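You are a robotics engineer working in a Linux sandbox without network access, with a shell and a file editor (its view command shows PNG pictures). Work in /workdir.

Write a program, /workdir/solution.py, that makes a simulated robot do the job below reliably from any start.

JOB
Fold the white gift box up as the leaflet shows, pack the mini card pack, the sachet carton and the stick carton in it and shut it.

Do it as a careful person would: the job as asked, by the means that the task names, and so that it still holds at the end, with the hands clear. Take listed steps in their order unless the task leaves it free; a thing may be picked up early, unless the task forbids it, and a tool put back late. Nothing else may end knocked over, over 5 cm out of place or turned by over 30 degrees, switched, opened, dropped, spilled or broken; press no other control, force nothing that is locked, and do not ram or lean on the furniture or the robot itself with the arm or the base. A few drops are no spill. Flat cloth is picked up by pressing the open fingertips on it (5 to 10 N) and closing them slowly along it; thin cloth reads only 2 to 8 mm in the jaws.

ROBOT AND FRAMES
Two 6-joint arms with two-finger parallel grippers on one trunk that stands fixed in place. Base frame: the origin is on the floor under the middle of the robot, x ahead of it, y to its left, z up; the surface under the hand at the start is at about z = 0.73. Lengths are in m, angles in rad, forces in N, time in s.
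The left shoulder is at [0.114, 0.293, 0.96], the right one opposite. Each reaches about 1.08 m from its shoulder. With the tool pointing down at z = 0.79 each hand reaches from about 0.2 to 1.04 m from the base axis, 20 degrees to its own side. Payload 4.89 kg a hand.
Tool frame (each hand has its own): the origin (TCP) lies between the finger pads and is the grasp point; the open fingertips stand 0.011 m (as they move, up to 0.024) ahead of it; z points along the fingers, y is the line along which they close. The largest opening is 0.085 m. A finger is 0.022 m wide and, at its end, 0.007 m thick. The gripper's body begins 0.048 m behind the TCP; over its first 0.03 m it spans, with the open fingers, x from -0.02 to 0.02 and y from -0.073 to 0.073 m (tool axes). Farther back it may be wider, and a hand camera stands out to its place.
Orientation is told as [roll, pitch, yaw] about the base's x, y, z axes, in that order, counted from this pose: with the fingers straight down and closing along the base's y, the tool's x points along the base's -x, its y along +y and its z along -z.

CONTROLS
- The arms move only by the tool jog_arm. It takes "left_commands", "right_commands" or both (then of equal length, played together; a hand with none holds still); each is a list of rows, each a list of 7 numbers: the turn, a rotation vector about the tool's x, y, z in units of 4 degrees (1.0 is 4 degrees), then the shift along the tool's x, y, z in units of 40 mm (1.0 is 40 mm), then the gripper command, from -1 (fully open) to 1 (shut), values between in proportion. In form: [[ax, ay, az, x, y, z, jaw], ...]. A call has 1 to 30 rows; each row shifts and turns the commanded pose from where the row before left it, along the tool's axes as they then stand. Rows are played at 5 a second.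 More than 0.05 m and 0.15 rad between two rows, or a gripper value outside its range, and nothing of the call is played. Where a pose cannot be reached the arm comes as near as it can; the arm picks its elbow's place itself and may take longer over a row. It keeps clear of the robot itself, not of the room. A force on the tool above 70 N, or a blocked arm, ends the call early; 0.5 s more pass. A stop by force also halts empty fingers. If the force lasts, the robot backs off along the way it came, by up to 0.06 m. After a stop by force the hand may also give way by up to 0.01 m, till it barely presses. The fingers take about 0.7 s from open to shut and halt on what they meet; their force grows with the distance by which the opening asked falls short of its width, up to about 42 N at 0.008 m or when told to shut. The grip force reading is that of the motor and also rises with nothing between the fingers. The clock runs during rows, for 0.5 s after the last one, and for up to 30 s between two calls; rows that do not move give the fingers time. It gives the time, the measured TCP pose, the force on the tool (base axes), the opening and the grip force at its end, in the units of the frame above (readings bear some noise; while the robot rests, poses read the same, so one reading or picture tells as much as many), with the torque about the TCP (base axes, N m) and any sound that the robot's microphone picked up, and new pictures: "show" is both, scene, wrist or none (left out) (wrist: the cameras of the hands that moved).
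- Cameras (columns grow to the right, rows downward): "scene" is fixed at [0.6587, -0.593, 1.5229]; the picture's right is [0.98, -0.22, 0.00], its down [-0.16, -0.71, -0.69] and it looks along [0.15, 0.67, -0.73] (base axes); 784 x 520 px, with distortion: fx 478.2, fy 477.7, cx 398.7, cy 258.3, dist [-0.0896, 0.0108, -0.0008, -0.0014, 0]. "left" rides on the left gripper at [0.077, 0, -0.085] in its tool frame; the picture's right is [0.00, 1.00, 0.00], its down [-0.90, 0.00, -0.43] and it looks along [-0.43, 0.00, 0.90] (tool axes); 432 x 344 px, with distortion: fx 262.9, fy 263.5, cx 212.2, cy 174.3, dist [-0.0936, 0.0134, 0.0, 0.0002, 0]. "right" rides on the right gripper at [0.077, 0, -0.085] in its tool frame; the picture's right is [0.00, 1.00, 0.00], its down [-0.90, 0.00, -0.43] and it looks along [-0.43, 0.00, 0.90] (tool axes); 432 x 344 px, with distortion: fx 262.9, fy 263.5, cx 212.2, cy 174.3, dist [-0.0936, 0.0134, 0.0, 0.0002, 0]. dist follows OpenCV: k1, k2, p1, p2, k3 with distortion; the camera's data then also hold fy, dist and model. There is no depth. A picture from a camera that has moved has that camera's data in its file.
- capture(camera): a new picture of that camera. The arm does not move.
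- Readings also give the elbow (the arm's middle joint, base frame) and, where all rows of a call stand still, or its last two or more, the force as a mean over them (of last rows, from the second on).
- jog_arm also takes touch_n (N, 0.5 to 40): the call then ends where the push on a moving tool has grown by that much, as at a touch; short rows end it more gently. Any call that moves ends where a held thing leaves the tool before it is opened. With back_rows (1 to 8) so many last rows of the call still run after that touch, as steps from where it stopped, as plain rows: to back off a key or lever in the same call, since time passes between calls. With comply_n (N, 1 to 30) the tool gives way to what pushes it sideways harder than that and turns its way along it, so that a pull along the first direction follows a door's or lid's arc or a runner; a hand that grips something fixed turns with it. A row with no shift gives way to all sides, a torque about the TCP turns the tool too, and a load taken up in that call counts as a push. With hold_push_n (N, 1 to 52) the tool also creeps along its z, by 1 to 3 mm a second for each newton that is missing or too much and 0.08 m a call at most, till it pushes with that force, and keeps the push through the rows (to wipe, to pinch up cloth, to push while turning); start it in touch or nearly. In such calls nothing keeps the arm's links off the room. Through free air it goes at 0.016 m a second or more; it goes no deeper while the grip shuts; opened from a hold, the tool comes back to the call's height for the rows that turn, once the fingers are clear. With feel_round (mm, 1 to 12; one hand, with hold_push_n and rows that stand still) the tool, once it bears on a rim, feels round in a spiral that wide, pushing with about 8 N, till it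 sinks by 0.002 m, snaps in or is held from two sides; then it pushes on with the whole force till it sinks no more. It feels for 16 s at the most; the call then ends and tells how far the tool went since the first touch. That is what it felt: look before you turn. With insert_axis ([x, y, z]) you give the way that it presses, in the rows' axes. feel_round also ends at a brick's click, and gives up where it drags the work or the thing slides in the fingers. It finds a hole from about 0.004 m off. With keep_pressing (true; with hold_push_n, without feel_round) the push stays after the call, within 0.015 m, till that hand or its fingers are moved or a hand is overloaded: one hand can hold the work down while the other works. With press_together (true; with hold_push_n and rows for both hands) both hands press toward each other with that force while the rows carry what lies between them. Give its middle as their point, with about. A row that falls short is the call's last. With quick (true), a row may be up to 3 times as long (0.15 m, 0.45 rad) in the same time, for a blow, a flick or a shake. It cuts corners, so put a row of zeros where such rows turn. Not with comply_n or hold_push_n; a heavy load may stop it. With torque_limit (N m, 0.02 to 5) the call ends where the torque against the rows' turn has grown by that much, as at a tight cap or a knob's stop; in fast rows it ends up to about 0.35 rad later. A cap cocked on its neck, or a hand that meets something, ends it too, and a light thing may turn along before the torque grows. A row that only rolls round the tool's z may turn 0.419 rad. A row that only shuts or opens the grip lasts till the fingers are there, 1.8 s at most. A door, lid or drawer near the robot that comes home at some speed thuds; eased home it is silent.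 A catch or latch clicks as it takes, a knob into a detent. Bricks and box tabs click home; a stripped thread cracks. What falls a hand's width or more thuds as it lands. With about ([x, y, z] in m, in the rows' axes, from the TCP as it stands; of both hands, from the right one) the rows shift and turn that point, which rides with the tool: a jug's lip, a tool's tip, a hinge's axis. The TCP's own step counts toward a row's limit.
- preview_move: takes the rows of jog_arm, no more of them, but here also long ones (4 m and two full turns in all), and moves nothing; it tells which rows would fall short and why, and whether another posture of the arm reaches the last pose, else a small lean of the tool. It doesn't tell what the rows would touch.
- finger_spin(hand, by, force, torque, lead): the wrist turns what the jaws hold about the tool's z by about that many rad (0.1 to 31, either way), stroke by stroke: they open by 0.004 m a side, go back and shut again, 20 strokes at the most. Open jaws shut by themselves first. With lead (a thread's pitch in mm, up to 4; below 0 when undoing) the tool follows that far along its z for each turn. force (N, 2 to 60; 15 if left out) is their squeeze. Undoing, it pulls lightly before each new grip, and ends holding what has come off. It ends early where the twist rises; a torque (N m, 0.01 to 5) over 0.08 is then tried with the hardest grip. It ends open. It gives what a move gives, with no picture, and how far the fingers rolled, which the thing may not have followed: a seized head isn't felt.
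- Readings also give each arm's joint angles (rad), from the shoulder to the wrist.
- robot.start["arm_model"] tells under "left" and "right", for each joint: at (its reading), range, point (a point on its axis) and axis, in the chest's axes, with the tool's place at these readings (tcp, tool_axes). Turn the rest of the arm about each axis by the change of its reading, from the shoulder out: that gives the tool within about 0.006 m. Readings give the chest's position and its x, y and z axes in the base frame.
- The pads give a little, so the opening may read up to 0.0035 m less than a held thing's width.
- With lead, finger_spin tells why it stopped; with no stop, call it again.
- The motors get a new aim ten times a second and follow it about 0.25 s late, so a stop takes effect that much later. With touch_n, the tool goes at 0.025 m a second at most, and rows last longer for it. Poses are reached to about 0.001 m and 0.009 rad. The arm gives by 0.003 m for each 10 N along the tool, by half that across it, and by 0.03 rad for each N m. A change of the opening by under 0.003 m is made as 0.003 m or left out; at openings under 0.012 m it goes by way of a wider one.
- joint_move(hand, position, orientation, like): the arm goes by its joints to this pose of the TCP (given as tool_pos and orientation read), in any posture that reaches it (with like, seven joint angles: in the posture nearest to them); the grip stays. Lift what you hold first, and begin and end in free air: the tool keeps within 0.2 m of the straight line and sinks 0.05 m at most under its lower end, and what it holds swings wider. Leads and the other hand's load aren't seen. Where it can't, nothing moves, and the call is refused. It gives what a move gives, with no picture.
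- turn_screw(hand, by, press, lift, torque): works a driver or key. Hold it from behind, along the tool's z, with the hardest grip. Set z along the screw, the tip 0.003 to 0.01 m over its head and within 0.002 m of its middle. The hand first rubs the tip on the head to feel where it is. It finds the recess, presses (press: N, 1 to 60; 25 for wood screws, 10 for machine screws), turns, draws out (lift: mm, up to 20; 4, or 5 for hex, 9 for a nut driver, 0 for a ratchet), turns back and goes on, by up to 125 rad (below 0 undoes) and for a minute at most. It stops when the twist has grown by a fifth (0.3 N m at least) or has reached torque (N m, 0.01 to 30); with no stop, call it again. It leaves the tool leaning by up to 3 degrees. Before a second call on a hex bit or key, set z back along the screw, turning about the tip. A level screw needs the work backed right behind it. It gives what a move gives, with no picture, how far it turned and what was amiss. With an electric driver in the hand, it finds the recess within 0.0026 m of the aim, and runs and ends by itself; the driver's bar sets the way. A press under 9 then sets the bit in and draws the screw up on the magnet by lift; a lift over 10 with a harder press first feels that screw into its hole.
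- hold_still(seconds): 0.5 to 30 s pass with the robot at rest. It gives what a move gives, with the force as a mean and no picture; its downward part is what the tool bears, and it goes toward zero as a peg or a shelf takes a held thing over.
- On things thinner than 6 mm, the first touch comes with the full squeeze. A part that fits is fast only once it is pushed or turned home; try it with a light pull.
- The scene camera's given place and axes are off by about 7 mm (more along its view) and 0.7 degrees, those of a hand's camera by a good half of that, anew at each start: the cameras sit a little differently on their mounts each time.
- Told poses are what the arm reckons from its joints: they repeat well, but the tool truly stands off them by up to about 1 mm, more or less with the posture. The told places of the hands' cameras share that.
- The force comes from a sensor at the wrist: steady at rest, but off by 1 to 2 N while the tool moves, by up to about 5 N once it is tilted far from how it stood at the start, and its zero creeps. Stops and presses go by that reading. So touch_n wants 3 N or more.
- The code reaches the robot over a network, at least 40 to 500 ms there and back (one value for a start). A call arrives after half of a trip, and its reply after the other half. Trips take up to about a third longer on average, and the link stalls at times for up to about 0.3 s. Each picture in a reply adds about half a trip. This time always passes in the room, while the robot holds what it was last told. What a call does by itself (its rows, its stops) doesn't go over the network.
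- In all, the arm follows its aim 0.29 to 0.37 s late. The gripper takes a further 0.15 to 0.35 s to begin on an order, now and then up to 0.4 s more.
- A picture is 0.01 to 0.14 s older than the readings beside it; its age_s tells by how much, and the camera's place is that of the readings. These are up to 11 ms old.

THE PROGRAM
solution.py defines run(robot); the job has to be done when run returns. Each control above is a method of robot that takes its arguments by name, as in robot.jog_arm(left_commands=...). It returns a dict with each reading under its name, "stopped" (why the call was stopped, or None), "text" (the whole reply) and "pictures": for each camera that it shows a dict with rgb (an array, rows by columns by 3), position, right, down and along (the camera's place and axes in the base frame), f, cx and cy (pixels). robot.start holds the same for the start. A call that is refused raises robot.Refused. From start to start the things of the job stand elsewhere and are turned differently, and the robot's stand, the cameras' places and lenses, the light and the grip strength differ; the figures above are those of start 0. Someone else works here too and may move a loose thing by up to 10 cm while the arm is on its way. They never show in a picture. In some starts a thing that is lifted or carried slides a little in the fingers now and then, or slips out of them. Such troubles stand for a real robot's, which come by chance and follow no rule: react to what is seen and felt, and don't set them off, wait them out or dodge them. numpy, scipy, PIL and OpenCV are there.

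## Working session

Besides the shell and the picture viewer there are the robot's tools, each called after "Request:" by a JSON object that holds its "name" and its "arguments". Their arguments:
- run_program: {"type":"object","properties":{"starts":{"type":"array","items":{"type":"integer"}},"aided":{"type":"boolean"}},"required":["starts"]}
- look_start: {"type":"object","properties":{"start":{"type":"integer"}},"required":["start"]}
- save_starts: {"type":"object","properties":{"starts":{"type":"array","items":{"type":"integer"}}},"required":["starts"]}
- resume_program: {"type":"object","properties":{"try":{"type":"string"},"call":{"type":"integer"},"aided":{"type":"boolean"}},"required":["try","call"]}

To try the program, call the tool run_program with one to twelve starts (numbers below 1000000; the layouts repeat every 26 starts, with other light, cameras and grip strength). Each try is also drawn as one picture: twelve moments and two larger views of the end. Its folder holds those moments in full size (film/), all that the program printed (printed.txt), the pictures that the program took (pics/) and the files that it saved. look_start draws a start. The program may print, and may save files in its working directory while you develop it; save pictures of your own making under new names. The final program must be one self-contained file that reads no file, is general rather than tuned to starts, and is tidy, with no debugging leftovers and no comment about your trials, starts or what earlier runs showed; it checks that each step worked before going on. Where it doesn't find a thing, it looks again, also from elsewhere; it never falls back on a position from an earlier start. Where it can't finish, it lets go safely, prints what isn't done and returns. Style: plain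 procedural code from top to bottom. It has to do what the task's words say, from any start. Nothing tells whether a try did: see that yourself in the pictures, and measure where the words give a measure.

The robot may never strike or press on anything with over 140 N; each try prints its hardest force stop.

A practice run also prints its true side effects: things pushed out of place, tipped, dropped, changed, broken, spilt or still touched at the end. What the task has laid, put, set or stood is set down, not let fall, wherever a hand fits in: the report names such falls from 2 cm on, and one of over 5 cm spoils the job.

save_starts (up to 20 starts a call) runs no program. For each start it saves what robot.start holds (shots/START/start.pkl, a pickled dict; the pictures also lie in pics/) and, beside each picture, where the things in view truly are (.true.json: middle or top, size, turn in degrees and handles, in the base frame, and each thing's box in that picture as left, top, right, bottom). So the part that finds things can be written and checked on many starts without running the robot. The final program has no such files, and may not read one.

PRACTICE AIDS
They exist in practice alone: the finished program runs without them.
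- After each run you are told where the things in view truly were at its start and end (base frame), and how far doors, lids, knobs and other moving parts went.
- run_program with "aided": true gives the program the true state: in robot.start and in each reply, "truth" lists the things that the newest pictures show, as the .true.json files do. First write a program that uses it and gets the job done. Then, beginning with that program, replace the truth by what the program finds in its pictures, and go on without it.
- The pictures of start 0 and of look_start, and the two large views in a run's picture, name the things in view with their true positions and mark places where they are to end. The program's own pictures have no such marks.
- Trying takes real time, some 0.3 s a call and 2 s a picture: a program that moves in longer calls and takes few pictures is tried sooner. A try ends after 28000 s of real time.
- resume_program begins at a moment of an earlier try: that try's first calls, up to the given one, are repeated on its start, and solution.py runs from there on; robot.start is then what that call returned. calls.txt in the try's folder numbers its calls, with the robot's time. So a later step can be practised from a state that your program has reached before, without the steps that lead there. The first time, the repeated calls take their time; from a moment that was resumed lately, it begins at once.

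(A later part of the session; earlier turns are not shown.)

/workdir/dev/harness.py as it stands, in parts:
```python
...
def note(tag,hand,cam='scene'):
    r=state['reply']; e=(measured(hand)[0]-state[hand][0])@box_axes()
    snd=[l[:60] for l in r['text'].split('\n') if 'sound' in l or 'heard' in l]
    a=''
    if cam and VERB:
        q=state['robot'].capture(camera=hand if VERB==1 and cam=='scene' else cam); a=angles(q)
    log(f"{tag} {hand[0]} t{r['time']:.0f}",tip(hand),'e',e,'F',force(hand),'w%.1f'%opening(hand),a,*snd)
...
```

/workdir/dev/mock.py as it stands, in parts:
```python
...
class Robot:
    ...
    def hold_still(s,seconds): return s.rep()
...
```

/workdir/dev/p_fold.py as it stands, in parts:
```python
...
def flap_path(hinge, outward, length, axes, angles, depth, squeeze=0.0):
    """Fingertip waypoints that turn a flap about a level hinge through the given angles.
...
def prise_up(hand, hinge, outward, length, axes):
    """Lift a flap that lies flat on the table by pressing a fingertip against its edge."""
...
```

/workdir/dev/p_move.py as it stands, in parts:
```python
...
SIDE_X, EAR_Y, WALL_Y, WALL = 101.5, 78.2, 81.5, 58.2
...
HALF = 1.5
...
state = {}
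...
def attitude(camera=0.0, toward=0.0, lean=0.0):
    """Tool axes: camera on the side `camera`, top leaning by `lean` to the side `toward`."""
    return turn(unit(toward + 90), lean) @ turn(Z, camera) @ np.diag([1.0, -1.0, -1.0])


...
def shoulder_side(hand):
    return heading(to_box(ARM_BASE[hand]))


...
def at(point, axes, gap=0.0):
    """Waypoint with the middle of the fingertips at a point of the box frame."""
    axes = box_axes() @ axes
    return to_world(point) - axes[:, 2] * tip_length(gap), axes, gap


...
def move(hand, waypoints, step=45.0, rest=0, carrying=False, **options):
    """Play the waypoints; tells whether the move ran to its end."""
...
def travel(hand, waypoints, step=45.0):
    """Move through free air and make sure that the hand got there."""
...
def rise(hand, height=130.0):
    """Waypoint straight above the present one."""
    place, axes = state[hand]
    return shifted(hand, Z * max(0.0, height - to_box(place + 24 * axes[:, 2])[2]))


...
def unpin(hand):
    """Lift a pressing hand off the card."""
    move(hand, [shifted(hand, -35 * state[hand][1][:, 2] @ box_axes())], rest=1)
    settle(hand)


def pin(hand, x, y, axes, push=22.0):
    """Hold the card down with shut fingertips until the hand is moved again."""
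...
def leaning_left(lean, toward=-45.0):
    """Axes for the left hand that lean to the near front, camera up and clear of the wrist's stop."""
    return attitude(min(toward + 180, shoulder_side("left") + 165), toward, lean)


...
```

```bash
cd /workdir; cat dev/p_move.py
```

```text
import re

import cv2
import numpy as np
from scipy.spatial.transform import Rotation

# Box frame, in mm: origin under the middle of the base, +x toward the side
# that faces the robot, +y toward the lid, +z up from the table.
SIDE_X, EAR_Y, WALL_Y, WALL = 101.5, 78.2, 81.5, 58.2
LID_Y, FLAP_Y, WING_X = 139.7, 292.6, 97.0
EAR, WING, FLAP, STRIP, INNER = 58.8, 45.0, 49.4, 6.9, 54.6
HALF = 1.5
X, Y, Z = np.eye(3)
ARM_BASE = {"left": np.array([60.0, 420.0, 960.0]), "right": np.array([60.0, -420.0, 960.0])}

state = {}


class Unfinished(Exception):
    """A step cannot be completed."""


# ---------------------------------------------------------------- geometry

def turn(axis, degrees):
    return Rotation.from_rotvec(np.asarray(axis, float) * np.radians(degrees)).as_matrix()


def heading(vector):
    return float(np.degrees(np.arctan2(vector[1], vector[0])))


def unit(degrees):
    return np.array([np.cos(np.radians(degrees)), np.sin(np.radians(degrees)), 0.0])


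def wrap(degrees, period=360.0):
    return (degrees + period / 2) % period - period / 2


def attitude(camera=0.0, toward=0.0, lean=0.0):
    """Tool axes: camera on the side `camera`, top leaning by `lean` to the side `toward`."""
    return turn(unit(toward + 90), lean) @ turn(Z, camera) @ np.diag([1.0, -1.0, -1.0])


def box_axes():
    return turn(Z, state["yaw"])


def to_world(point):
    return state["origin"] + np.asarray(point, float) @ box_axes().T


def to_box(point):
    return (np.asarray(point, float) - state["origin"]) @ box_axes()


def shoulder_side(hand):
    return heading(to_box(ARM_BASE[hand]))


def tip_length(opening):
    """How far the fingertips stand ahead of the TCP."""
    return np.sqrt(57.5 ** 2 - (opening / 2 - 5.7) ** 2) - 33.0


def bulge(axes, direction):
    """How far the shut fingertips reach from their middle along a direction."""
    return 11 * abs(axes[:, 0] @ direction) + 6.5 * abs(axes[:, 1] @ direction)


# ---------------------------------------------------------------- motion

def measured(hand):
    reply = state["reply"]
    axes = Rotation.from_euler("xyz", reply[hand + "_orientation"]).as_matrix() @ np.diag([-1.0, 1.0, -1.0])
    return 1000 * np.array(reply[hand + "_tool_pos"]), axes


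def opening(hand):
    return 1000 * state["reply"][hand + "_grip_width"]


def tip(hand):
    place, axes = measured(hand)
    return to_box(place + axes[:, 2] * tip_length(opening(hand)))


def force(hand):
    """Force on the tool in box axes, counted from its last rest in free air."""
    return (np.array(state["reply"][hand + "_force"]) - state[hand + "_zero"]) @ box_axes()


def settle(hand):
    """Take the present pose and force of a free hand as its reference."""
    state[hand] = measured(hand)
    state[hand + "_zero"] = np.array(state["reply"][hand + "_force"])


def at(point, axes, gap=0.0):
    """Waypoint with the middle of the fingertips at a point of the box frame."""
    axes = box_axes() @ axes
    return to_world(point) - axes[:, 2] * tip_length(gap), axes, gap


def shifted(hand, shift, gap=None):
    place, axes = state[hand]
    return place + box_axes() @ np.asarray(shift, float), axes, state[hand + "_gap"] if gap is None else gap


def lean_and_twist(hand, place, axes):
    """Split tool axes into a lean and a twist that never crosses the wrist's end stop."""
    up = -axes[:, 2]
    lean = unit(heading(up) + 90) * np.arccos(np.clip(up[2], -1, 1))
    twist = heading(Rotation.from_rotvec(-lean).apply(axes[:, 0]))
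    inward = ARM_BASE[hand] - place - 242 * up
    offset = np.degrees(np.arcsin(min(1.0, 134 / np.hypot(*inward[:2]))))
    middle = heading(inward) + (offset if hand == "left" else -offset)
    return np.append(lean, middle + wrap(twist - middle)), middle


def plan(hand, waypoints, step):
    """Rows of jog_arm through the waypoints, with the pose after each row."""
    place, axes = state[hand]
    rows, poses = [], []
    for goal, goal_axes, gap in waypoints:
        begin = place
        first, first_middle = lean_and_twist(hand, place, axes)
        last, last_middle = lean_and_twist(hand, goal, goal_axes)
        last[3] += wrap(last_middle - first_middle) - (last_middle - first_middle)
        if Rotation.from_matrix(axes.T @ goal_axes).magnitude() < 0.6:
            last[3] = first[3] + wrap(last[3] - first[3])
        swing = np.linalg.norm(last[:3] - first[:3]) ** 2 + np.radians(last[3] - first[3]) ** 2
        count = max(1, int(np.ceil(max(np.linalg.norm(goal - begin) / step, np.sqrt(swing) / 0.125) - 1e-6)))
        for share in np.arange(1, count + 1) / count:
            mix = first + share * (last - first)
            new_axes = Rotation.from_rotvec(mix[:3]).as_matrix() @ attitude(mix[3])
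            new_place = begin + share * (goal - begin)
            spin = Rotation.from_matrix(axes.T @ new_axes).as_rotvec(degrees=True)
            rows.append([*(spin / 4), *(axes.T @ (new_place - place) / 40), np.clip(1 - gap / 42.5, -1, 1)])
            place, axes = new_place, new_axes
            poses.append((place, axes, gap))
    return [[float(value) for value in row] for row in rows], poses


def move(hand, waypoints, step=45.0, rest=0, carrying=False, **options):
    """Play the waypoints; tells whether the move ran to its end."""
    rows, poses = plan(hand, waypoints, step)
    rows += [[0.0] * 6 + rows[-1][6:]] * rest
    state[hand + "_gap"] = waypoints[-1][2]
    for first in range(0, len(rows), 30):
        state["reply"] = state["robot"].jog_arm(**{hand + "_commands": rows[first:first + 30]}, **options)
        why = state["reply"]["stopped"]
        if why:
            state[hand] = measured(hand)
            row = re.search(r"row (\d+)", why)
            if "left the tool" in why and not carrying:
                done = first + (int(row.group(1)) - 1 if row else 0)
                return move(hand, poses[min(done, len(poses) - 1):], step * 1.01, rest, **options)
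            return False
    state[hand] = measured(hand) if "hold_push_n" in options else poses[-1][:2]
    return True


def travel(hand, waypoints, step=45.0):
    """Move through free air and make sure that the hand got there."""
    for allowed in (2.5, 5.0):
        done = move(hand, waypoints, step, rest=1)
        settle(hand)
        waypoints = waypoints[-1:]
        place, axes = state[hand]
        askew = np.degrees(Rotation.from_matrix(axes.T @ waypoints[0][1]).magnitude())
        if not done:
            break
        if np.linalg.norm(place - waypoints[0][0]) < allowed and askew < allowed / 1.5:
            return
    raise Unfinished(f"the {hand} hand did not reach its place")


def rise(hand, height=130.0):
    """Waypoint straight above the present one."""
    place, axes = state[hand]
    return shifted(hand, Z * max(0.0, height - to_box(place + 24 * axes[:, 2])[2]))


def go_over(hand, point, axes, gap=0.0, height=130.0):
    """Rise, cross over and come down to a point of the box frame."""
    travel(hand, [rise(hand, height), at((point[0], point[1], max(height, point[2])), axes, gap), at(point, axes, gap)])


def unpin(hand):
    """Lift a pressing hand off the card."""
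    move(hand, [shifted(hand, -35 * state[hand][1][:, 2] @ box_axes())], rest=1)
    settle(hand)


def pin(hand, x, y, axes, push=22.0):
    """Hold the card down with shut fingertips until the hand is moved again."""
    level = 2 * HALF + bulge(axes, Z)
    go_over(hand, (x, y, level + 5), axes)
    move(hand, [at((x, y, level - 3), axes)], step=4, rest=4, hold_push_n=push, keep_pressing=True)
    if force(hand)[2] < 0.5 * push or abs(tip(hand)[2] - level) > 5:
        raise Unfinished("the card could not be held down")


def leaning_left(lean, toward=-45.0):
    """Axes for the left hand that lean to the near front, camera up and clear of the wrist's stop."""
    return attitude(min(toward + 180, shoulder_side("left") + 165), toward, lean)


def park(hand):
    """Take a hand up and aside, out of the other's way."""
    place = (250, -220, 150) if hand == "left" else (-40, 220, 200)
    travel(hand, [rise(hand), at(place, attitude(shoulder_side(hand)))])
```

```bash
cd /workdir; cat dev/p_fold.py; cat dev/harness.py; cat dev/mk; cat dev/last
```

```text
# ---------------------------------------------------------------- folding

def flap_path(hinge, outward, length, axes, angles, depth, squeeze=0.0):
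    """Fingertip waypoints that turn a flap about a level hinge through the given angles.

    The finger's face bears on the flap's edge, `depth` from its tip, until the flap
    passes the finger's own slope; from there the fingertip bears on the flap's back.
    """
    across = np.cross(outward, Z)
    along = axes[:, 2] - across * (axes[:, 2] @ across)
    along /= np.linalg.norm(along)
    face = np.cross(across, along) * np.sign(np.cross(across, along) @ (Z - outward))
    waypoints = []
    for angle, deep, extra in zip(*np.broadcast_arrays(angles, depth, squeeze)):
        cos, sin = np.cos(np.radians(angle)), np.sin(np.radians(angle))
        radial, ahead = cos * outward + sin * Z, cos * Z - sin * outward
        edge = hinge + length * radial - HALF * ahead
        if radial @ face < 0:
            point = edge + deep * along + face * (extra - bulge(axes, face))
        else:
            point = edge - deep * radial + ahead * (extra - bulge(axes, ahead))
        waypoints.append(at(point, axes))
    return waypoints


def prise_up(hand, hinge, outward, length, axes):
    """Lift a flap that lies flat on the table by pressing a fingertip against its edge."""
    half = bulge(axes, outward)
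    foot = hinge * (1, 1, 0)
    go_over(hand, foot + outward * (length + half + 7) + 5 * Z, axes)
    move(hand, [at(foot + outward * (length + half + 7) - 2.5 * Z, axes)], step=4, rest=1)
    radius = length - 3
    for _ in range(5):
        move(hand, [at(foot + outward * (radius + half) - 2.5 * Z, axes)], step=3, rest=1)
        push = force(hand) @ outward
        note("edge", hand, None)
        if push > 7:
            break
        radius -= 2.5 if push < 3.5 else 1.5
    else:
        raise Unfinished("no edge was felt")
    radius += (push - 10) / 2.8
    floor = tip(hand)[2]
    path = []
    for angle in np.radians(np.arange(2, 37, 3)):
        radial = np.cos(angle) * outward + np.sin(angle) * Z
        path.append(at(foot + radial * radius + outward * half - 1.0 * Z, axes))
    move(hand, path, rest=0)
    note("prised", hand)
    move(hand, [at(foot + outward * (radius + half + 8) + 20 * Z, axes), at(foot + outward * (radius + half + 8) + 2 * Z, axes)])
    return hinge + outward * (radius + 4 - length)


def fold_from_table(hand, hinge, outward, length, axes, goal):
    hinge = prise_up(hand, hinge, outward, length, axes)
    angles = np.append(np.arange(14.0, goal, 6.0), goal)
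    depth = np.interp(angles, [14, 45, 85, 130], [0.2 * length, 0.2 * length, 0.28 * length, 0.34 * length])
    move(hand, flap_path(hinge, outward, length, axes, angles, depth, np.interp(angles, [40, 70], [2.5, 1.0])), rest=2)
    note("folded", hand)
    back = np.arange(goal - 15, 30.0, -15.0)
    move(hand, flap_path(hinge, outward, length, axes, back, 0.3 * length))


def fold_from_below(hand, hinge, outward, length, axes, goal):
    angles = np.append(np.arange(0.0, goal, 6.0), goal)
    depth = np.interp(angles, [45, 90], [0.3 * length, 0.3 * length])
    path = flap_path(hinge, outward, length, axes, angles, depth, np.interp(angles, [0, 6], [-6, 1.0]))
    start = to_box(path[0][0] + path[0][1][:, 2] * tip_length(0))
    go_over(hand, start + outward * 35, axes)
    move(hand, path, rest=2)
    note("folded", hand)
    move(hand, flap_path(hinge, outward, length, axes, np.arange(goal - 15, 30.0, -15.0), 0.3 * length))


def table_side():
    """Direction from the robot into the table, and the one along its edge to the right."""
    return unit(state["table"][0]), unit(state["table"][0] - 90)


def drag_to_edge():
    inward, rightward = table_side()
    goal = state["station"] + 35 * inward
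    for _ in range(6):
        way = (goal - state["origin"]) @ box_axes() * (1, 1, 0)
        if np.linalg.norm(way) < 18:
            return
        stroke = way * min(1.55, 240 / np.linalg.norm(way))
        start = 70 * rightward @ box_axes() - 0.15 * stroke
        go_over("right", start + 9 * Z, attitude(0), 85, height=90)
        move("right", [at(start - 2 * Z, attitude(0), 85)], step=4)
        move("right", [at(start + stroke - 2 * Z, attitude(0), 85)], step=15)
        travel("right", [rise("right", 150)])
        locate()
    raise Unfinished("the blank could not be drawn to the table's edge")


def fold_far_side():
    travel("right", [rise("right"), at((-175, 15, 130), attitude(90))])
    pin("left", 35, -45, leaning_left(33, shoulder_side("left") - 15))
    fold_from_table("right", np.array([-SIDE_X, 15, HALF]), -X, WALL, attitude(90, 0, 2), 140)
    travel("right", [rise("right")])
    unpin("left")
    park("left")
    locate()


def slide_box(hand, grip, axes, origin, yaw):
    """With a wall pinched at `grip`, slide the box to a new place on the table."""
    begin, begin_yaw = state["origin"], state["yaw"]
    path = []
    for share in np.linspace(0.1, 1, 10):
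        state["origin"], state["yaw"] = begin + share * (origin - begin), begin_yaw + share * wrap(yaw - begin_yaw)
        path.append(at(grip, axes))
    move(hand, path, step=20, rest=1)


def square_up():
    axes, grip = attitude(90), np.array([-SIDE_X, 20, 38])
    go_over("right", grip - 6 * X, axes, 50)
    move("right", [at(grip, axes, 25), at(grip, axes)], rest=3)
    note("pinched", "right")
    slide_box("right", grip, axes, state["station"], state["table"][0] + 180)
    move("right", [shifted("right", -6 * X, 50)], rest=3)
    travel("right", [rise("right")])
    locate()


def fold_near_side():
    pin("right", -35, 35, attitude(90))
    fold_from_below("left", np.array([SIDE_X, -35, HALF]), X, WALL, attitude(-40, -40, 45), 146)
    travel("left", [rise("left")])
    unpin("right")
    travel("right", [rise("right")])
    locate()


def fold_ear(hand, sx, sy, axes):
    """Sweep an ear in with shut fingers; the side gives way to the push as it goes."""
    points = []
    for angle in np.arange(-15.0, 151.0, 11.0):
        cos, sin = np.cos(np.radians(angle)), np.sin(np.radians(angle))
        radial, ahead = np.array([-sx * sin, sy * cos, 0]), np.array([-sx * cos, -sy * sin, 0])
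        sway = np.interp(angle, [-15, 0, 30, 90, 150], [26, 18, 5, 5, 6])
        height = np.interp(angle, [90, 130], [26, 16])
        overhang = max(0.0, 30 * (axes[:, 2] @ ahead) / axes[2, 2])
        hinge = np.array([sx * (SIDE_X + sway), sy * EAR_Y, height])
        points.append(hinge + 40 * radial - ahead * (HALF + bulge(axes, ahead) + overhang))
    go_over(hand, points[0], axes, height=90)
    move(hand, [at(point, axes) for point in points], rest=1)
    note("ear", hand)
    move(hand, [at(point, axes) for point in points[:5:-2]] + [at(points[6] + 65 * Z, axes)])


def fold_ears():
    travel("right", [rise("right"), at((-140, -110, 130), attitude(90))])
    pin("left", 30, -35, leaning_left(35), 26)
    fold_ear("right", -1, -1, attitude(100))
    fold_ear("right", -1, 1, attitude(90))
    fold_ear("right", 1, 1, attitude(90, 180, 24))
    travel("right", [at((-40, 130, 130), attitude(90))])
    unpin("left")
    park("left")
    locate()
    pin("right", -30, 40, attitude(90, 150, 8), 26)
    fold_ear("left", 1, -1, attitude(shoulder_side("left") + 165, -70, 28))
    locate()


def raise_front():
    axes = attitude(-25, -25, 50)
    hinge = np.array([0, -WALL_Y, HALF])
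    points = []
    for angle in np.radians(np.arange(0, 91, 7.5)):
        radial, ahead = np.cos(angle) * -Y + np.sin(angle) * Z, np.cos(angle) * Z + np.sin(angle) * Y
        under = 15 * np.cos(angle) + HALF + bulge(axes, ahead)
        points.append(hinge + 88 * X + np.interp(angle, [0, 1.57], [85, 48]) * radial - under * ahead)
    go_over("left", points[0] + (45, 0, -8), axes, height=90)
    move("left", [at(points[0] - 8 * Z, axes)] + [at(point, axes) for point in points], rest=1)
    note("front", "left")
    move("left", [at(point, axes) for point in points[:3:-2]] + [at(points[4] + 50 * X, axes)])
    note("front", "left")


def straddle(outer, inner, lean=24.0):
    """Tip middle, axes and opening that put the left fingertips on two (y, z) points."""
    span = np.subtract(inner, outer)
    pitch = np.degrees(np.arctan2(span[1], span[0]))
    middle = np.append(25.0, np.add(inner, outer) / 2) + turn(X, pitch) @ Z * 11 * np.sin(np.radians(lean))
    return middle, turn(X, pitch) @ attitude(0, 0, lean), float(np.linalg.norm(span))


def roll_front():
    path = []
    for angle in np.arange(0.0, 181.0, 7.5):
        half, full = np.radians(angle / 2), np.radians(angle)
        inner = (np.array([-WALL_Y, WALL + HALF]) + STRIP * np.array([np.sin(half), np.cos(half)])
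                 + 41 * np.array([np.sin(full), np.cos(full)]) + HALF * np.array([-np.cos(full), np.sin(full)]))
        outer = np.array([min(-WALL_Y - HALF, inner[0] - np.interp(angle, [0, 45, 90, 180], [38, 33, 0, 0])), 0.0])
        outer[1] = inner[1] - (inner[0] - outer[0]) * np.tan(np.radians(np.interp(angle, [0, 45, 90, 130], [55, 55, 22, 0])))
        path.append(straddle(outer, inner))
    first, axes, gap = path[0]
    start = first + (0, -92, -34)
    travel("left", [at(start + (90, -10, 10), axes, gap), at(start, axes, gap)])
    move("left", [at(first + (0, -45, -8), axes, gap), at(first, axes, gap)], step=10, rest=1)
    note("fork", "left")
    for k in range(1, 25, 3):
        move("left", [at(*pose) for pose in path[k:k + 3]], step=3, rest=1)
        note("fork", "left")
    middle, axes, gap = path[-1]
    move("left", [at(middle, axes, 0)], rest=2)
    note("pinch", "left")
    move("left", [at(middle, axes, 30)], rest=3)
    note("open", "left")

# ---- DEV
import pickle,traceback
np.set_printoptions(precision=1,suppress=True,linewidth=200)
LOG=open('log.txt','w')
def log(*a): print(*a,file=LOG,flush=True)
REF={'':(0,0),'right side':(130.6,0),'left side':(-130.6,0),'lid':(0,216.3),'back wall':(0,110.8),'front wall':(0,-110.7),'lid flap':(0,317.3),'inner wall':(0,-174.9),'right lid wing':(119.5,219.7),'left lid wing':(-119.5,219.7)}
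def things(r):
    t=r.get('truth') or []
    if isinstance(t,dict): t=t['things']
    return {x['name'].replace('white gift box','').strip():x for x in t}
def angles(r): return ' '.join(''.join(w[0] for w in k.split())+':%.0f'%v['now'] for k,v in things(r).items() if 'now' in v and abs(v['now'])>0.9)
def truth_pose(r):
    T=things(r); A=[];B=[]
    if '' not in T: return None
    for k,v in REF.items():
        if k in T and abs(T[k].get('now',0))<1 and T[k]['centre'][2]<0.7325: A.append(v);B.append(T[k]['centre'][:2])
    if len(A)<2: return np.r_[np.array(T['']['centre'][:2])*1000,730],T['']['yaw']
    A=np.array(A,float);B=np.array(B)*1000
    yaw=np.degrees(np.angle(np.sum(((B-B.mean(0))@[1,1j])*np.conj((A-A.mean(0))@[1,1j]))))
    return np.r_[B.mean(0)-turn(Z,yaw)[:2,:2]@A.mean(0),730],yaw
def peek():
    h=state['robot']; return h.jog_arm(left_commands=[[0]*6+[float(np.clip(1-state['left_gap']/42.5,-1,1))]],right_commands=[[0]*6+[float(np.clip(1-state['right_gap']/42.5,-1,1))]],show='both')
def truth_locate():
    r=state['robot'].capture(camera='scene'); p=truth_pose(r); a=angles(r)
    if p is None or VERB>1:
        r=state['robot'].capture(camera='right'); p=truth_pose(r) or p; a+=' | '+angles(r)
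    if p is None: log('no truth'); return
    log('  loc',to_box(p[0])[:2] if 'yaw' in state else p[0],'%.1f'%wrap(p[1]-state.get('yaw',0)),a)
    state['origin'],state['yaw']=p
def note(tag,hand,cam='scene'):
    r=state['reply']; e=(measured(hand)[0]-state[hand][0])@box_axes()
    snd=[l[:60] for l in r['text'].split('\n') if 'sound' in l or 'heard' in l]
    a=''
    if cam and VERB:
        q=state['robot'].capture(camera=hand if VERB==1 and cam=='scene' else cam); a=angles(q)
    log(f"{tag} {hand[0]} t{r['time']:.0f}",tip(hand),'e',e,'F',force(hand),'w%.1f'%opening(hand),a,*snd)
_move=move
def move(hand,waypoints,*a,**k):
    ok=_move(hand,waypoints,*a,**k); r=state['reply']
    snd=[l[:80] for l in r['text'].split('\n') if 'sound' in l or 'heard' in l]
    if snd: log('   ',*snd)
    if not ok: log('   stop',hand[0],tip(hand),'F',force(hand),r['stopped'][:110])
    return ok
EDGES={24:(0,575),1:(-45,622),0:(0,580),20:(-45,615),22:(-45,640)}
def dev_survey():
    truth_locate(); k=min(EDGES,key=lambda s:np.linalg.norm(np.array(POS[s])-state['origin'][:2])); state['table']=EDGES[k]
    inward,rightward=table_side(); s=state['origin']@rightward
    state['station']=inward*(state['table'][1]+65)+rightward*(120 if state['table'][0]==0 else s+20)+730*Z
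POS={24:(792,102),1:(554,-578),0:(771,45),20:(515,-587),22:(756,-331)}
if 'locate' not in globals(): locate=truth_locate
if 'survey' not in globals(): survey=dev_survey
def run(robot):
    state.update(pickle.loads(SAVED) if SAVED else {}); state['robot']=robot; state['reply']=robot.start
    if not SAVED:
        for h in('left','right'): settle(h); state[h+'_gap']=85.
    try:
        for s in STAGES:
            log('==',s,'t%.0f'%state['reply']['time']); globals()[s]()
            r=state['reply']
            pickle.dump((r['time'],{k:v for k,v in state.items() if k not in('robot','reply')}),open(s+'.pkl','wb'))
    except Exception as e:
        log('FAIL',repr(e),[f'{f.name}:{f.lineno}' for f in traceback.extract_tb(e.__traceback__)][1:])
        for h in('left','right'): log(h,tip(h),'e',(measured(h)[0]-state[h][0])@box_axes(),'F',force(h),'q',np.degrees(state['reply'][h+'_joint angles']).round())
        log(state['reply']['text'][:200].split('\n')[0]); log(angles(peek()))
#!/usr/bin/env python
"dev/mk stage1,stage2 [run_no after_stage] [v=N]"
import sys,glob,pickle,os
os.chdir('/workdir')
a=[x for x in sys.argv[1:] if '=' not in x]; o=dict(x.split('=') for x in sys.argv[1:] if '=' in x)
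parts=[p for p in('move','see','fold','pack','lid') if os.path.exists(f'dev/p_{p}.py') and p not in o.get('skip','')]
s='\n'.join(open(f'dev/p_{p}.py').read() for p in parts); saved=None
if len(a)>1:
    d=glob.glob(f'runs/{int(a[1]):03d}_*')[0]; t,st=pickle.load(open(f'{d}/{a[2]}.pkl','rb')); saved=pickle.dumps(st)
    c=[l.split() for l in open(d+'/calls.txt')]; n=min(c,key=lambda l:(round(abs(float(l[1])-t),1),l[3]=='capture'))
    print('resume',os.path.basename(d),n)
s+=f"\nVERB={o.get('v',1)}\nSAVED={saved!r}\nSTAGES={a[0].split(',')!r}\n"+open('dev/harness.py').read()
if os.path.exists('dev/extra.py'): s+=open('dev/extra.py').read()
open('solution.py','w').write(s); compile(s,'s','exec')
cd /workdir; d=$(ls -d runs/* | tail -1); cat $d/log.txt | sed 's/  */ /g; s/\[ /[/g; s/ \]/]/g' | cut -c1-${1:-170}
```

Request:
{"name": "resume_program", "arguments": {"try": "022_start1", "call": 67, "aided": true}}

```text
start 1: the program ran to its end; ended at 206 s after 23 calls; force stops 0; side effects: gift box is still touched; gift box inner is still touched; picture: runs/023_start1/film.png
truly, at the start (base frame, m): white gift box middle [0.554, -0.578, 0.731], turned 133.0 degrees; mini card pack middle [0.801, -0.339, 0.742], turned 2.0 degrees; white gift box inside top [0.553, -0.579, 0.733], turned 133.0 degrees; sachet carton middle [0.798, -0.259, 0.742], turned 1.0 degrees; stick carton middle [0.803, -0.406, 0.742], turned 3.0 degrees; white gift box back wall middle [0.473, -0.654, 0.731], turned to -0.0 degrees (shut 90.0, open 0.0); white gift box right back ear middle [0.386, -0.556, 0.731], turned to 0.0 degrees (shut 90.0, open 0.0); white gift box right side middle [0.464, -0.483, 0.731], turned to 0.0 degrees (shut 90.0, open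 0.0); white gift box lid middle [0.397, -0.726, 0.731], turned to 0.0 degrees (shut 90.0, open 0.0); white gift box left back ear middle [0.565, -0.746, 0.731], turned to 0.0 degrees (shut 90.0, open 0.0); white gift box right lid wing middle [0.312, -0.641, 0.731], turned to 0.0 degrees (shut 90.0, open 0.0); white gift box left side middle [0.644, -0.673, 0.731], turned to 0.0 degrees (shut 90.0, open 0.0); white gift box front wall middle [0.635, -0.502, 0.731], turned to -0.0 degrees (shut 90.0, open 0.0); white gift box left lid wing middle [0.476, -0.815, 0.731], turned to 0.0 degrees (shut 90.0, open 0.0); white gift box right front ear middle [0.543, -0.409, 0.731], turned to -0.0 degrees (shut 90.0, open 0.0); white gift box wall top middle [0.658, -0.479, 0.731], turned to -0.0 degrees (shut 90.0, open 0.0)
truly, at the end (base frame, m): white gift box middle [0.463, -0.521, 0.731], turned 135.0 degrees; mini card pack middle [0.801, -0.339, 0.742], turned 2.0 degrees; white gift box inside top [0.462, -0.523, 0.733], turned 135.0 degrees; sachet carton middle [0.798, -0.259, 0.742], turned 1.0 degrees; stick carton middle [0.803, -0.406, 0.742], turned 3.0 degrees; white gift box wall top middle [0.526, -0.458, 0.786], turned to 149.2 degrees (shut 90.0, open 0.0); white gift box front wall middle [0.525, -0.46, 0.76], turned to 80.3 degrees (shut 90.0, open 0.0); white gift box inner wall middle [0.513, -0.471, 0.76], turned to 5.8 degrees (shut 90.0, open 0.0); white gift box left back ear middle [0.471, -0.642, 0.771], turned to 86.6 degrees (shut 90.0, open 0.0); white gift box back wall middle [0.385, -0.6, 0.731], turned to 0.2 degrees (shut 90.0, open 0.0); white gift box right front ear middle [0.422, -0.409, 0.761], turned to 163.4 degrees (shut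 90.0, open 0.0); white gift box left side middle [0.545, -0.603, 0.757], turned to 60.4 degrees (shut 90.0, open 0.0); white gift box right side middle [0.381, -0.439, 0.757], turned to 60.2 degrees (shut 90.0, open 0.0); white gift box left front ear middle [0.575, -0.563, 0.761], turned to 163.5 degrees (shut 90.0, open 0.0); white gift box right back ear middle [0.342, -0.515, 0.771], turned to 83.9 degrees (shut 90.0, open 0.0); white gift box lid middle [0.311, -0.674, 0.732], turned to -0.2 degrees (shut 90.0, open 0.0)
truly, parts that move: white gift box back wall turns from 90 (shut) to 0 (open) degrees: -0 at the start, -0 to 0.2 on the way, 0.2 at the end; white gift box right back ear turns from 90 (shut) to 0 (open) degrees: 0 at the start, -2.6 to 157 on the way, 83.9 at the end; white gift box right side turns from 90 (shut) to 0 (open) degrees: 0 at the start, 0 to 135.9 on the way, 60.2 at the end; white gift box lid turns from 90 (shut) to 0 (open) degrees: 0 at the start, -0.2 to 0 on the way, -0.2 at the end; white gift box left back ear turns from 90 (shut) to 0 (open) degrees: 0 at the start, -1.1 to 161.8 on the way, 86.6 at the end; white gift box right lid wing turns from 90 (shut) to 0 (open) degrees: 0 at the start, 0 to 0.1 on the way, 0.1 at the end; white gift box left side turns from 90 (shut) to 0 (open) degrees: 0 at the start, 0 to 92.2 on the way, 60.4 at the end; white gift box front wall turns from 90 (shut) to 0 (open) degrees: -0 at the start, -0 to 107.9 on the way, 80.3 at the end
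```

```bash
cd /workdir; dev/last 220; ls runs/023_start1 runs/023_start1/pics runs/023_start1/film
```

```text
== roll_front t172
fork l t178 [24.2 -106. 83.] e [-0.8 -0.2 -0.1] F [-0.3 -1.3 -0.4] w66.7 iw:3 wt:4 lbe:87 fw:88 rfe:89 ls:72 rbe:84 lfe:89 rs:70
fork l t181 [24. -88.7 82.5] e [-1.1 -1.1 0.1] F [-0.4 -2.3 -0.1] w63.7 iw:6 wt:6 lbe:87 fw:94 rfe:101 ls:72 rbe:84 lfe:102 rs:70
fork l t184 [24.3 -71.5 76.] e [-0.7 -0.3 0.7] F [-1. -2.3 3.6] w58.3 wt:14 iw:12 fw:98 lbe:87 rfe:113 ls:70 lfe:116 rbe:84 rs:69
fork l t186 [24.5 -64.8 72.] e [-0.6 -0.3 2.6] F [-1.3 -0.9 5.5] w55.9 wt:20 iw:13 fw:104 lbe:87 rfe:136 ls:66 lfe:138 rbe:84 rs:66
fork l t189 [24.1 -60.8 63.9] e [-0.8 0.1 3.2] F [-1.3 1.6 7.3] w51.3 wt:43 iw:13 fw:106 lbe:87 rfe:138 ls:64 lfe:139 rs:63 rbe:84
fork l t192 [23.8 -57.8 56.9] e [-1.1 2.8 6.8] F [-1.4 5.9 13.9] w47.3 wt:63 iw:11 fw:108 lbe:87 rfe:154 ls:64 rs:64 lfe:154 rbe:84
fork l t195 [24.1 -61.9 43.3] e [-0.8 1.9 4.4] F [0.2 4.9 9.3] w38.1 wt:106 fw:105 iw:9 lbe:87 rfe:169 ls:60 rs:60 lfe:169 rbe:84
fork l t197 [24.4 -69.2 29.3] e [-0.7 1.2 1.1] F [-1.4 5.1 6.3] w25.9 wt:138 iw:7 fw:91 lbe:87 rfe:168 ls:60 rs:60 lfe:168 rbe:84
fork l t200 [24.1 -73.3 28.3] e [-0.9 4.1 4.8] F [-0.8 9.1 10.8] w22.7 wt:147 fw:87 iw:4 lbe:87 rfe:165 ls:60 rs:60 lfe:166 rbe:84
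pinch l t202 [24.1 -73.6 28.3] e [-0.8 3.9 5.1] F [0.1 8.1 10.4] w22.4 wt:148 fw:87 iw:3 lbe:87 rfe:165 ls:60 rs:60 lfe:165 rbe:84
open l t205 [23.9 -78.5 24.] e [-1. -0.4 0.7] F [-0.5 4.6 3.6] w30.8 wt:149 fw:80 iw:6 lbe:87 rfe:163 ls:60 rs:60 lfe:164 rbe:84
runs/023_start1:
calls.txt
film
film.png
log.txt
pics
printed.txt
roll_front.pkl
solution.py

runs/023_start1/film:
00_61s.png
01_68s.png
02_83s.png
03_95s.png
04_110s.png
05_117s.png
06_137s.png
07_149s.png
08_169s.png
09_178s.png
10_200s.png
11_206s.png

runs/023_start1/pics:
097_left.json
097_left.png
099_left.json
099_left.png
101_left.json
101_left.png
103_left.json
103_left.png
106_left.json
106_left.png
108_left.json
108_left.png
110_left.json
110_left.png
112_left.json
112_left.png
115_left.json
115_left.png
117_left.json
117_left.png
119_left.json
119_left.png
```

View /workdir/runs/023_start1/film.png

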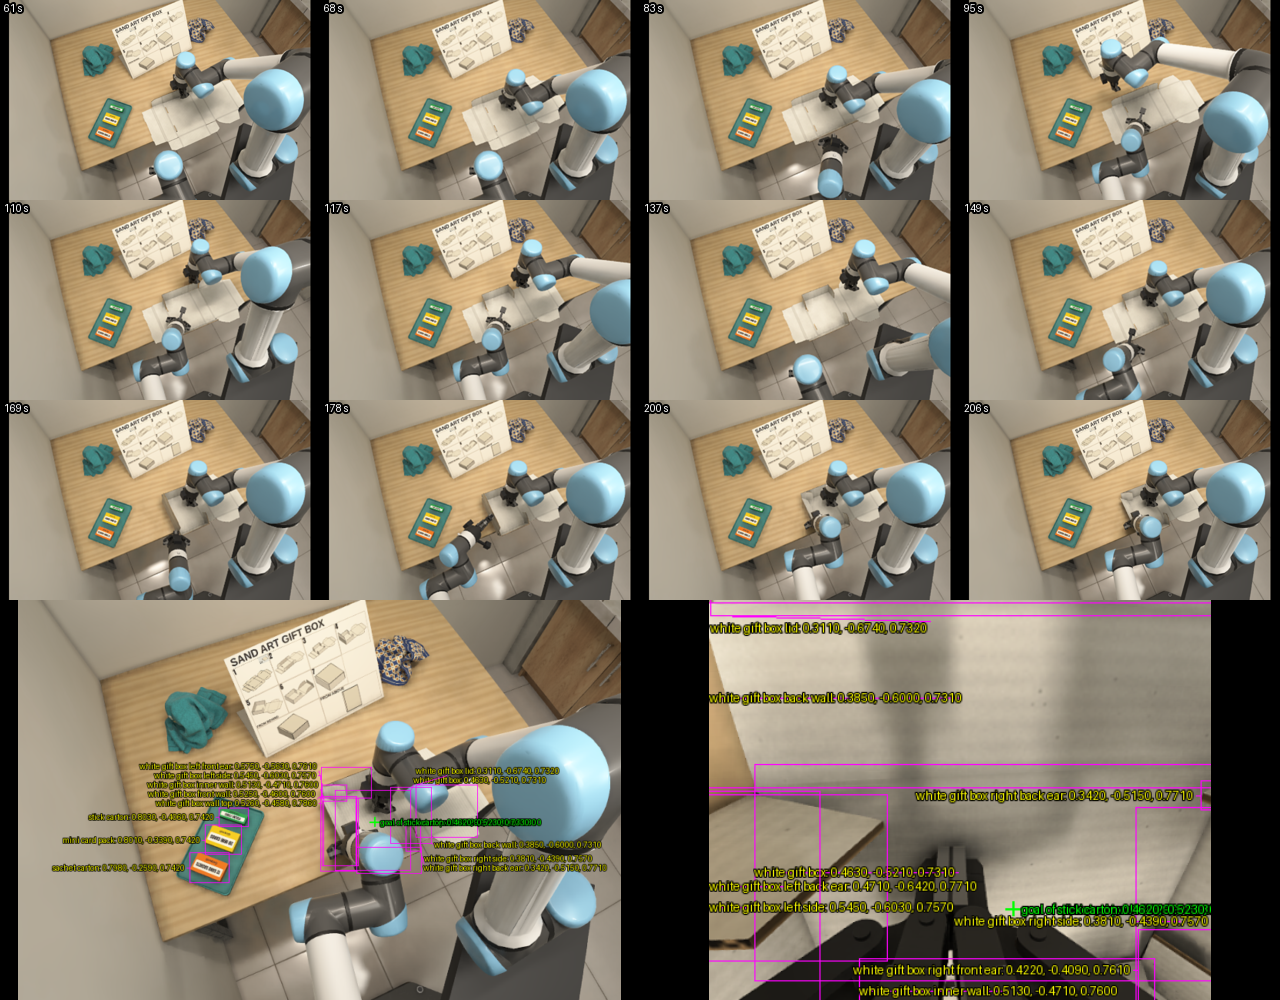

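```bash
cd /workdir; grep -l "\-41" runs/*/printed.txt runs/*/log.txt 2>/dev/null; for f in $(grep -l "e:-[2-9][0-9]\|ear.*-[2-9][0-9]" runs/*/printed.txt runs/*/log.txt 2>/dev/null); do echo $f; grep "e:-[1-9]\|ear.*-[1-9]" $f | cut -c1-260 | head -12; done
```

```text
runs/013_start24/printed.txt
runs/013_start24/printed.txt
  truth base [-1.8  2.6  1. ] -177.0 0 {'left side': 147.5, 'left back ear': -28.1, 'left front ear': -28.1, 'right back ear': 0.2}
  truth base [-1.8  2.6  1. ] -177.0 0 {'left back ear': -76.1, 'left side': 160.6, 'left front ear': -76.1, 'right back ear': 0.2}
  truth base [-1.8  2.6  1. ] -177.0 0 {'left back ear': -78.8, 'left side': 161.6, 'left front ear': -78.8, 'right back ear': 0.2}
  truth base [-1.8  2.6  1. ] -177.0 0 {'left side': 92.0, 'left back ear': -41.2, 'left front ear': -41.3, 'right back ear': 0.2}
runs/021_start1/log.txt
folded l t77 [ 75.5 -35.1  34.5] e [-0.1 -0.2  1.2] F [3.  1.6 2.5] w0.0 rs:130 ls:72 lbe:-1 lfe:-1
  loc [-2.  -0.6] -0.3 rs:69 ls:72 lbe:-1 lfe:-1
ear r t102 [-83.4 -48.3  25.9] e [ 1.2  0.5 -0.1] F [ 1.3 -1.1 -2.5] w0.0 lfe:149 ls:66 rs:69
ear r t113 [-83.4  55.   26.8] e [1.  5.7 0.8] F [ 3.  17.9  1.7] w0.0 ls:32 lfe:79 rs:68
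ear r t124 [84.7 49.5 25.3] e [-0.4  0.8 -0.7] F [-0.8  0.4  0.2] w0.0 wt:1 lfe:79 lbe:-2 ls:53
ear r t134 [ 84.  -48.6  25.2] e [-0.6  0.3 -0.8] F [-0.3 -0.  -0.1] w0.0 wt:1 lfe:79 rs:68 ls:53
runs/022_start1/log.txt
folded l t78 [ 71.9 -35.4  32.2] e [ 0.9 -0.5  2.9] F [5.5 0.1 3.4] w0.0 rs:136 rfe:-3 ls:72 lbe:-1 rbe:-3 lfe:-1
  loc [-2.3 -0.1] -0.3 rs:72 rfe:-1 ls:72 lbe:-1 rbe:-1 lfe:-1
ear r t104 [-76.  -51.   17.3] e [-0.2 -0.5  1.3] F [ 0.6 -2.7  3.9] w0.0 lfe:160 ls:92 rs:72 rfe:-1 rbe:-1
ear r t115 [-76.9  49.5  16.8] e [-0.3 -0.4  0.8] F [0.6 0.8 2.8] w0.0 lbe:162 ls:87 rs:72 rfe:-1 lfe:85 rbe:-1
ear r t125 [76.2 49.6 16.1] e [-0.7  0.   0.2] F [-0.9  0.4 -0.5] w0.0 rbe:157 rs:69 rfe:-1 lfe:85 ls:72
  loc [-5.4  3.8] -0.0 lbe:87 rbe:84 ls:72 rs:68 rfe:-1 lfe:85
ear l t154 [ 77.2 -50.2  16.4] e [ 0.2 -0.6  0.4] F [-0.5 -0.9  2. ] w0.0 rfe:153 lbe:87 rs:74 ls:72 rbe:84 lfe:85
```

```bash
cd /workdir; cat runs/022_start1/log.txt | sed 's/  */ /g; s/\[ /[/g; s/ \]/]/g' | cut -c1-170 | head -60; cat dev/mock.py
```

```text
== fold_near_side t63
folded l t78 [71.9 -35.4 32.2] e [0.9 -0.5 2.9] F [5.5 0.1 3.4] w0.0 rs:136 rfe:-3 ls:72 lbe:-1 rbe:-3 lfe:-1
 loc [-2.3 -0.1] -0.3 rs:72 rfe:-1 ls:72 lbe:-1 rbe:-1 lfe:-1
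== fold_ears t85
ear r t104 [-76. -51. 17.3] e [-0.2 -0.5 1.3] F [0.6 -2.7 3.9] w0.0 lfe:160 ls:92 rs:72 rfe:-1 rbe:-1
ear r t115 [-76.9 49.5 16.8] e [-0.3 -0.4 0.8] F [0.6 0.8 2.8] w0.0 lbe:162 ls:87 rs:72 rfe:-1 lfe:85 rbe:-1
ear r t125 [76.2 49.6 16.1] e [-0.7 0. 0.2] F [-0.9 0.4 -0.5] w0.0 rbe:157 rs:69 rfe:-1 lfe:85 ls:72
 loc [-5.4 3.8] -0.0 lbe:87 rbe:84 ls:72 rs:68 rfe:-1 lfe:85
ear l t154 [77.2 -50.2 16.4] e [0.2 -0.6 0.4] F [-0.5 -0.9 2.] w0.0 rfe:153 lbe:87 rs:74 ls:72 rbe:84 lfe:85
 loc [-0.2 -0.1] 0.0 rfe:82 ls:72 rbe:84 lfe:85 rs:71
== raise_front t157
front l t169 [87.5 -92.2 50.9] e [-0.4 -0.3 1.4] F [-1.3 -3.1 0.9] w0.0 rfe:90 ls:72 wt:2 rs:70 iw:1 fw:90 rbe:84 lfe:90
front l t172 [137.3 -157.5 14.8] e [-0.7 0. -0.3] F [-0.4 -0.2 -0.6] w0.0 ls:72 rfe:82 rbe:84 lfe:85 fw:44 rs:70 iw:1 wt:1
== roll_front t172
fork l t178 [25.2 -78.8 63.] e [0.1 -2.3 3.7] F [-1.8 -6. 7.8] w43.5 iw:-39 wt:-20 fw:94 lbe:87 rfe:100 ls:72 rbe:84 lfe:101 rs:70
fork l t180 [25.3 -75.1 61.7] e [0.2 -3. 4.8] F [-1.1 -5.3 8.5] w43.5 iw:-38 wt:-16 fw:98 lbe:87 rfe:115 ls:70 lfe:119 rbe:84 rs:68
fork l t182 [24.8 -71.1 58.1] e [-0.1 -2.8 6.5] F [-1.3 -3.9 11.8] w43.5 iw:-38 wt:-15 fw:106 lbe:87 rfe:141 ls:66 lfe:144 rs:65 rbe:84
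fork l t184 [24.9 -68. 56.7] e [-0. -3. 11.1] F [0.3 -5.1 19.2] w43.5 iw:-37 wt:-12 fw:111 rfe:152 ls:62 lfe:153 rs:62 rbe:84
fork l t186 [24.6 -64.8 51.4] e [-0.3 -2.2 14.1] F [1.3 -3. 23.3] w43.5 iw:-43 wt:-12 fw:122 rfe:160 ls:49 rs:49 lfe:160 rbe:84
fork l t188 [24.5 -62.4 48.1] e [-0.5 -1.4 20.5] F [3.9 -3. 34.8] w44.0 iw:-49 wt:-7 fw:129 rfe:155 ls:37 rs:37 lfe:155 rbe:84
fork l t190 [24.4 -59.2 45.7] e [-0.6 1.3 25.6] F [3. 3.3 41.1] w44.8 iw:-52 wt:-6 fw:133 rfe:147 ls:26 rs:26 lfe:147 rbe:84
pinch l t192 [24.3 -54.2 44.3] e [-0.9 12.8 23.9] F [-6.6 28.1 37.4] w34.3 iw:-42 wt:-13 fw:134 rfe:141 ls:18 rs:18 lfe:141 rbe:84
pinch l t194 [24.4 -57.4 50.4] e [-0.7 14.5 30.2] F [-5.8 30.5 46.5] w24.8 iw:-30 wt:-12 fw:125 rfe:135 ls:25 rs:25 lfe:135 rbe:84
pinch l t197 [24.6 -64.4 56.1] e [-0.6 11.7 36.1] F [-6.1 25.7 54.6] w16.7 iw:-20 wt:-8 fw:114 rfe:122 ls:31 rs:32 lfe:122 rbe:84
pinch l t200 [24.8 -68. 58.4] e [-0.5 9.2 38.6] F [-2.7 20.1 60.2] w9.7 iw:-14 wt:-4 fw:107 rfe:111 ls:36 rs:36 lfe:111 rbe:84
pinch l t202 [24.7 -69.9 59.9] e [-0.5 7.6 40.2] F [1.6 15.1 66.6] w6.5 iw:-3 wt:-5 fw:102 rfe:105 ls:39 rs:39 lfe:105 rbe:84
open l t207 [24.2 -65. 48.2] e [-0.9 11.9 27.6] F [-4.9 25.1 44.9] w40.0 iw:-40 wt:-18 fw:127 rfe:150 ls:36 rs:36 lfe:150 rbe:84
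"dev/mock.py stages  : kinematic dry run; prints per stage worst stretch L (max 817), |q6|, clearance"
import sys,os,pickle; sys.path.insert(0,'/workdir/dev'); os.chdir('/workdir')
from kin import *
import kin
CASES={'S':((792,102),179,(0,575)),'S+':((800,60),198,(0,600)),'S-':((750,40),161,(0,560)),'T1':((554,-578),133,(-45,622)),'T20':((515,-587),153,(-45,605)),'T-':((570,-570),117,(-45,640)),'T22':((756,-331),134,(-45,610))}
class F:
    def __matmul__(s,o): return 10.
    def __getitem__(s,i): return 20.
    __array_ufunc__=None
class Robot:
    def __init__(s,turned):
        d=pickle.load(open(f'shots/{1 if turned else 24}/start.pkl','rb')); s.q={h:np.delete(d[h+'_joint angles'],2) for h in('left','right')}
        s.P={h:fk(h,s.q[h]) for h in s.q}; s.w={h:0.085 for h in s.q}; s.t=0; s.reset(); s.start=s.rep()
    def reset(s): s.m={'Ll':0,'Lr':0,'q6':0,'lim':9,'c':(9,''),'own':(9,''),'z':(9,''),'dq':0}
    def rep(s):
        r={'stopped':None,'text':'','time':s.t}
        for h,(p,R) in s.P.items():
            r.update({h+'_tool_pos':p,h+'_orientation':Rot.from_matrix(R@np.diag([-1.,1,-1])).as_euler('xyz'),h+'_force':np.zeros(3),h+'_grip_width':s.w[h],h+'_joint angles':np.insert(s.q[h],2,0)})
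        return r
    def jog_arm(s,left_commands=None,right_commands=None,**k):
        C={h:c for h,c in(('left',left_commands),('right',right_commands)) if c}; n=max(map(len,C.values())); assert n<=30; m=s.m
        for i in range(n):
            for h,c in C.items():
                r=np.array(c[i]); p,R=s.P[h]; assert np.linalg.norm(r[3:6])*.04<=.05 and np.linalg.norm(r[:3])*np.radians(4)<=.15,r
                s.P[h]=p+R@r[3:6]*.04,R@Rot.from_rotvec(r[:3]*4,degrees=True).as_matrix(); s.w[h]=(1-r[6])*.0425
                q,L=ik(h,*s.P[h],s.q[h]); m['dq']=max(m['dq'],abs(q-s.q[h]).max()); s.q[h]=q; m['L'+h[0]]=max(m['L'+h[0]],L); m['q6']=max(m['q6'],abs(q[5]))
                m['lim']=min(m['lim'],(q-LO)[:5].min(),(HI-q)[:5].min(),q[4],np.pi-q[4]); m['own']=min(m['own'],own(h,q,s.w[h]))
                for nm,(a,b,rr) in caps(h,q,s.w[h]).items():
                    if nm in('fing','upper'): continue
                    for e in(a,b):
                        fl=0.73 if e[:2]@s.inw>s.edge-rr else 0.80 if e[0]<0.19+rr else 0
                        m['z']=min(m['z'],(e[2]-rr-fl,h[0]+nm))
            m['c']=min(m['c'],clear(s.q['left'],s.q['right'],s.w['left'],s.w['right']))
        s.t+=n*.2+.8; return s.rep()
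    def hold_still(s,seconds): return s.rep()
def dry(stages,only=None):
    res={}
    for name,(p,yaw,tab) in CASES.items():
        if only and name not in only: continue
        g={}
        for part in('move','see','fold','pack','lid'):
            if os.path.exists(f'dev/p_{part}.py'): exec(open(f'dev/p_{part}.py').read(),g)
        st=g['state']; rb=Robot(tab[0]!=0); rb.inw=g['unit'](tab[0])[:2]; rb.edge=tab[1]/1000
        st.update(robot=rb,reply=rb.start,origin=np.r_[p,730.],yaw=yaw,table=tab)
        for h in('left','right'): g['settle'](h); st[h+'_gap']=85.
        inw,rw=g['table_side'](); st['station']=inw*(tab[1]+65)+rw*(120 if tab[0]==0 else st['origin']@rw+20)+[0,0,730]
        def locate(*a,**k):
            if cur[0]=='drag_to_edge': st['origin']=st['station']+35*inw
        cur=['']; g.update(locate=locate,note=lambda*a,**k:None,force=lambda h:F(),print=lambda*a:None)
        if os.path.exists('dev/mock_extra.py'): exec(open('dev/mock_extra.py').read(),g)
        for s in stages:
            cur[0]=s; rb.reset(); t=rb.t; g[s](); m=rb.m
            f=lambda v,lim:f"{v[0]*1000:.0f}{v[1]}" if v[0]<lim else ''
            res.setdefault(s,[]).append(f"{name} {m['Ll']*1000:.0f}/{m['Lr']*1000:.0f} "+' '.join(x for x in[f"q6={np.degrees(m['q6']):.0f}" if m['q6']>2.9 else '',f"lim{np.degrees(m['lim']):.0f}" if m['lim']<.2 else '',f"dq{np.degrees(m['dq']):.0f}" if m['dq']>.35 else '',f(m['c'],.05),f(m['own'],.04),f(m['z'],.02)] if x))
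        res.setdefault('time',[]).append('%.0f'%rb.t)
    for s,v in res.items(): print(s,' | '.join(v))
if __name__=='__main__': dry(sys.argv[1].split(','),sys.argv[2].split(',') if len(sys.argv)>2 else None)
```

```bash
cd /workdir
ls runs/021_start1/*.pkl runs/022_start1/*.pkl
cat > dev/extra.py <<'E'
def exp():
    travel("right", [rise("right"), at((-175, 15, 130), attitude(90))])
    pin("left", 35, -45, leaning_left(33, shoulder_side("left") - 15))
    hand,outward,length,axes="right",-X,WALL,attitude(90,0,2)
    hinge=prise_up(hand,np.array([-SIDE_X, 15, HALF]),outward,length,axes)
    a0=14.
    for goal,hold in((146,0),(146,0),(146,8),(146,25),(155,0),(155,8),(163,0)):
        angles = np.append(np.arange(a0, goal, 6.0), goal)
        depth = np.interp(angles, [14, 45, 85, 130], [0.2 * length, 0.2 * length, 0.28 * length, 0.34 * length])
        move(hand, flap_path(hinge, outward, length, axes, angles, depth, np.interp(angles, [40, 70], [2.5, 1.0])), rest=2)
        if hold: state['reply']=state['robot'].hold_still(seconds=hold)
        note("folded%d/%d"%(goal,hold), hand)
        move(hand, flap_path(hinge, outward, length, axes, np.arange(goal - 15, 40.0, -15.0), 0.3 * length),rest=2)
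        note("back",hand); a0=60.
    state['reply']=state['robot'].hold_still(seconds=20); note("later",hand)
    travel("right", [rise("right")]); unpin("left")
E
dev/mk exp 21 drag_to_edge
```

```text
runs/021_start1/fold_ears.pkl
runs/021_start1/fold_near_side.pkl
runs/022_start1/fold_ears.pkl
runs/022_start1/fold_near_side.pkl
runs/022_start1/raise_front.pkl
runs/022_start1/roll_front.pklTraceback (most recent call last):
  File "/workdir/dev/mk", line 9, in <module>
    d=glob.glob(f'runs/{int(a[1]):03d}_*')[0]; t,st=pickle.load(open(f'{d}/{a[2]}.pkl','rb')); saved=pickle.dumps(st)
                                                                ~~~~^^^^^^^^^^^^^^^^^^^^^^^^
FileNotFoundError: [Errno 2] No such file or directory: 'runs/021_start1/drag_to_edge.pkl'
```

```bash
cd /workdir; ls runs/*/*.pkl; python - <<'E'
import pickle
for s in range(26):
    import json
    t=json.load(open(f'/workdir/shots/{s}/pics/000_scene.true.json')) if False else None
E
ls shots/24 shots/24/pics
```

```text
runs/017_start1/survey.pkl
runs/018_start1/drag_to_edge.pkl
runs/018_start1/survey.pkl
runs/020_start1/fold_far_side.pkl
runs/020_start1/square_up.pkl
runs/021_start1/fold_ears.pkl
runs/021_start1/fold_near_side.pkl
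runs/022_start1/fold_ears.pkl
runs/022_start1/fold_near_side.pkl
runs/022_start1/raise_front.pkl
runs/022_start1/roll_front.pkl
runs/023_start1/roll_front.pkl
shots/24:
pics
start.pkl

shots/24/pics:
000_left.json
000_left.png
000_left.true.json
000_right.json
000_right.png
000_right.true.json
000_scene.json
000_scene.png
000_scene.true.json
```

```bash
cd /workdir; dev/mk exp 18 drag_to_edge
```

```text
resume 018_start1 ['6', '10.5', 's', 'jog_arm']
```

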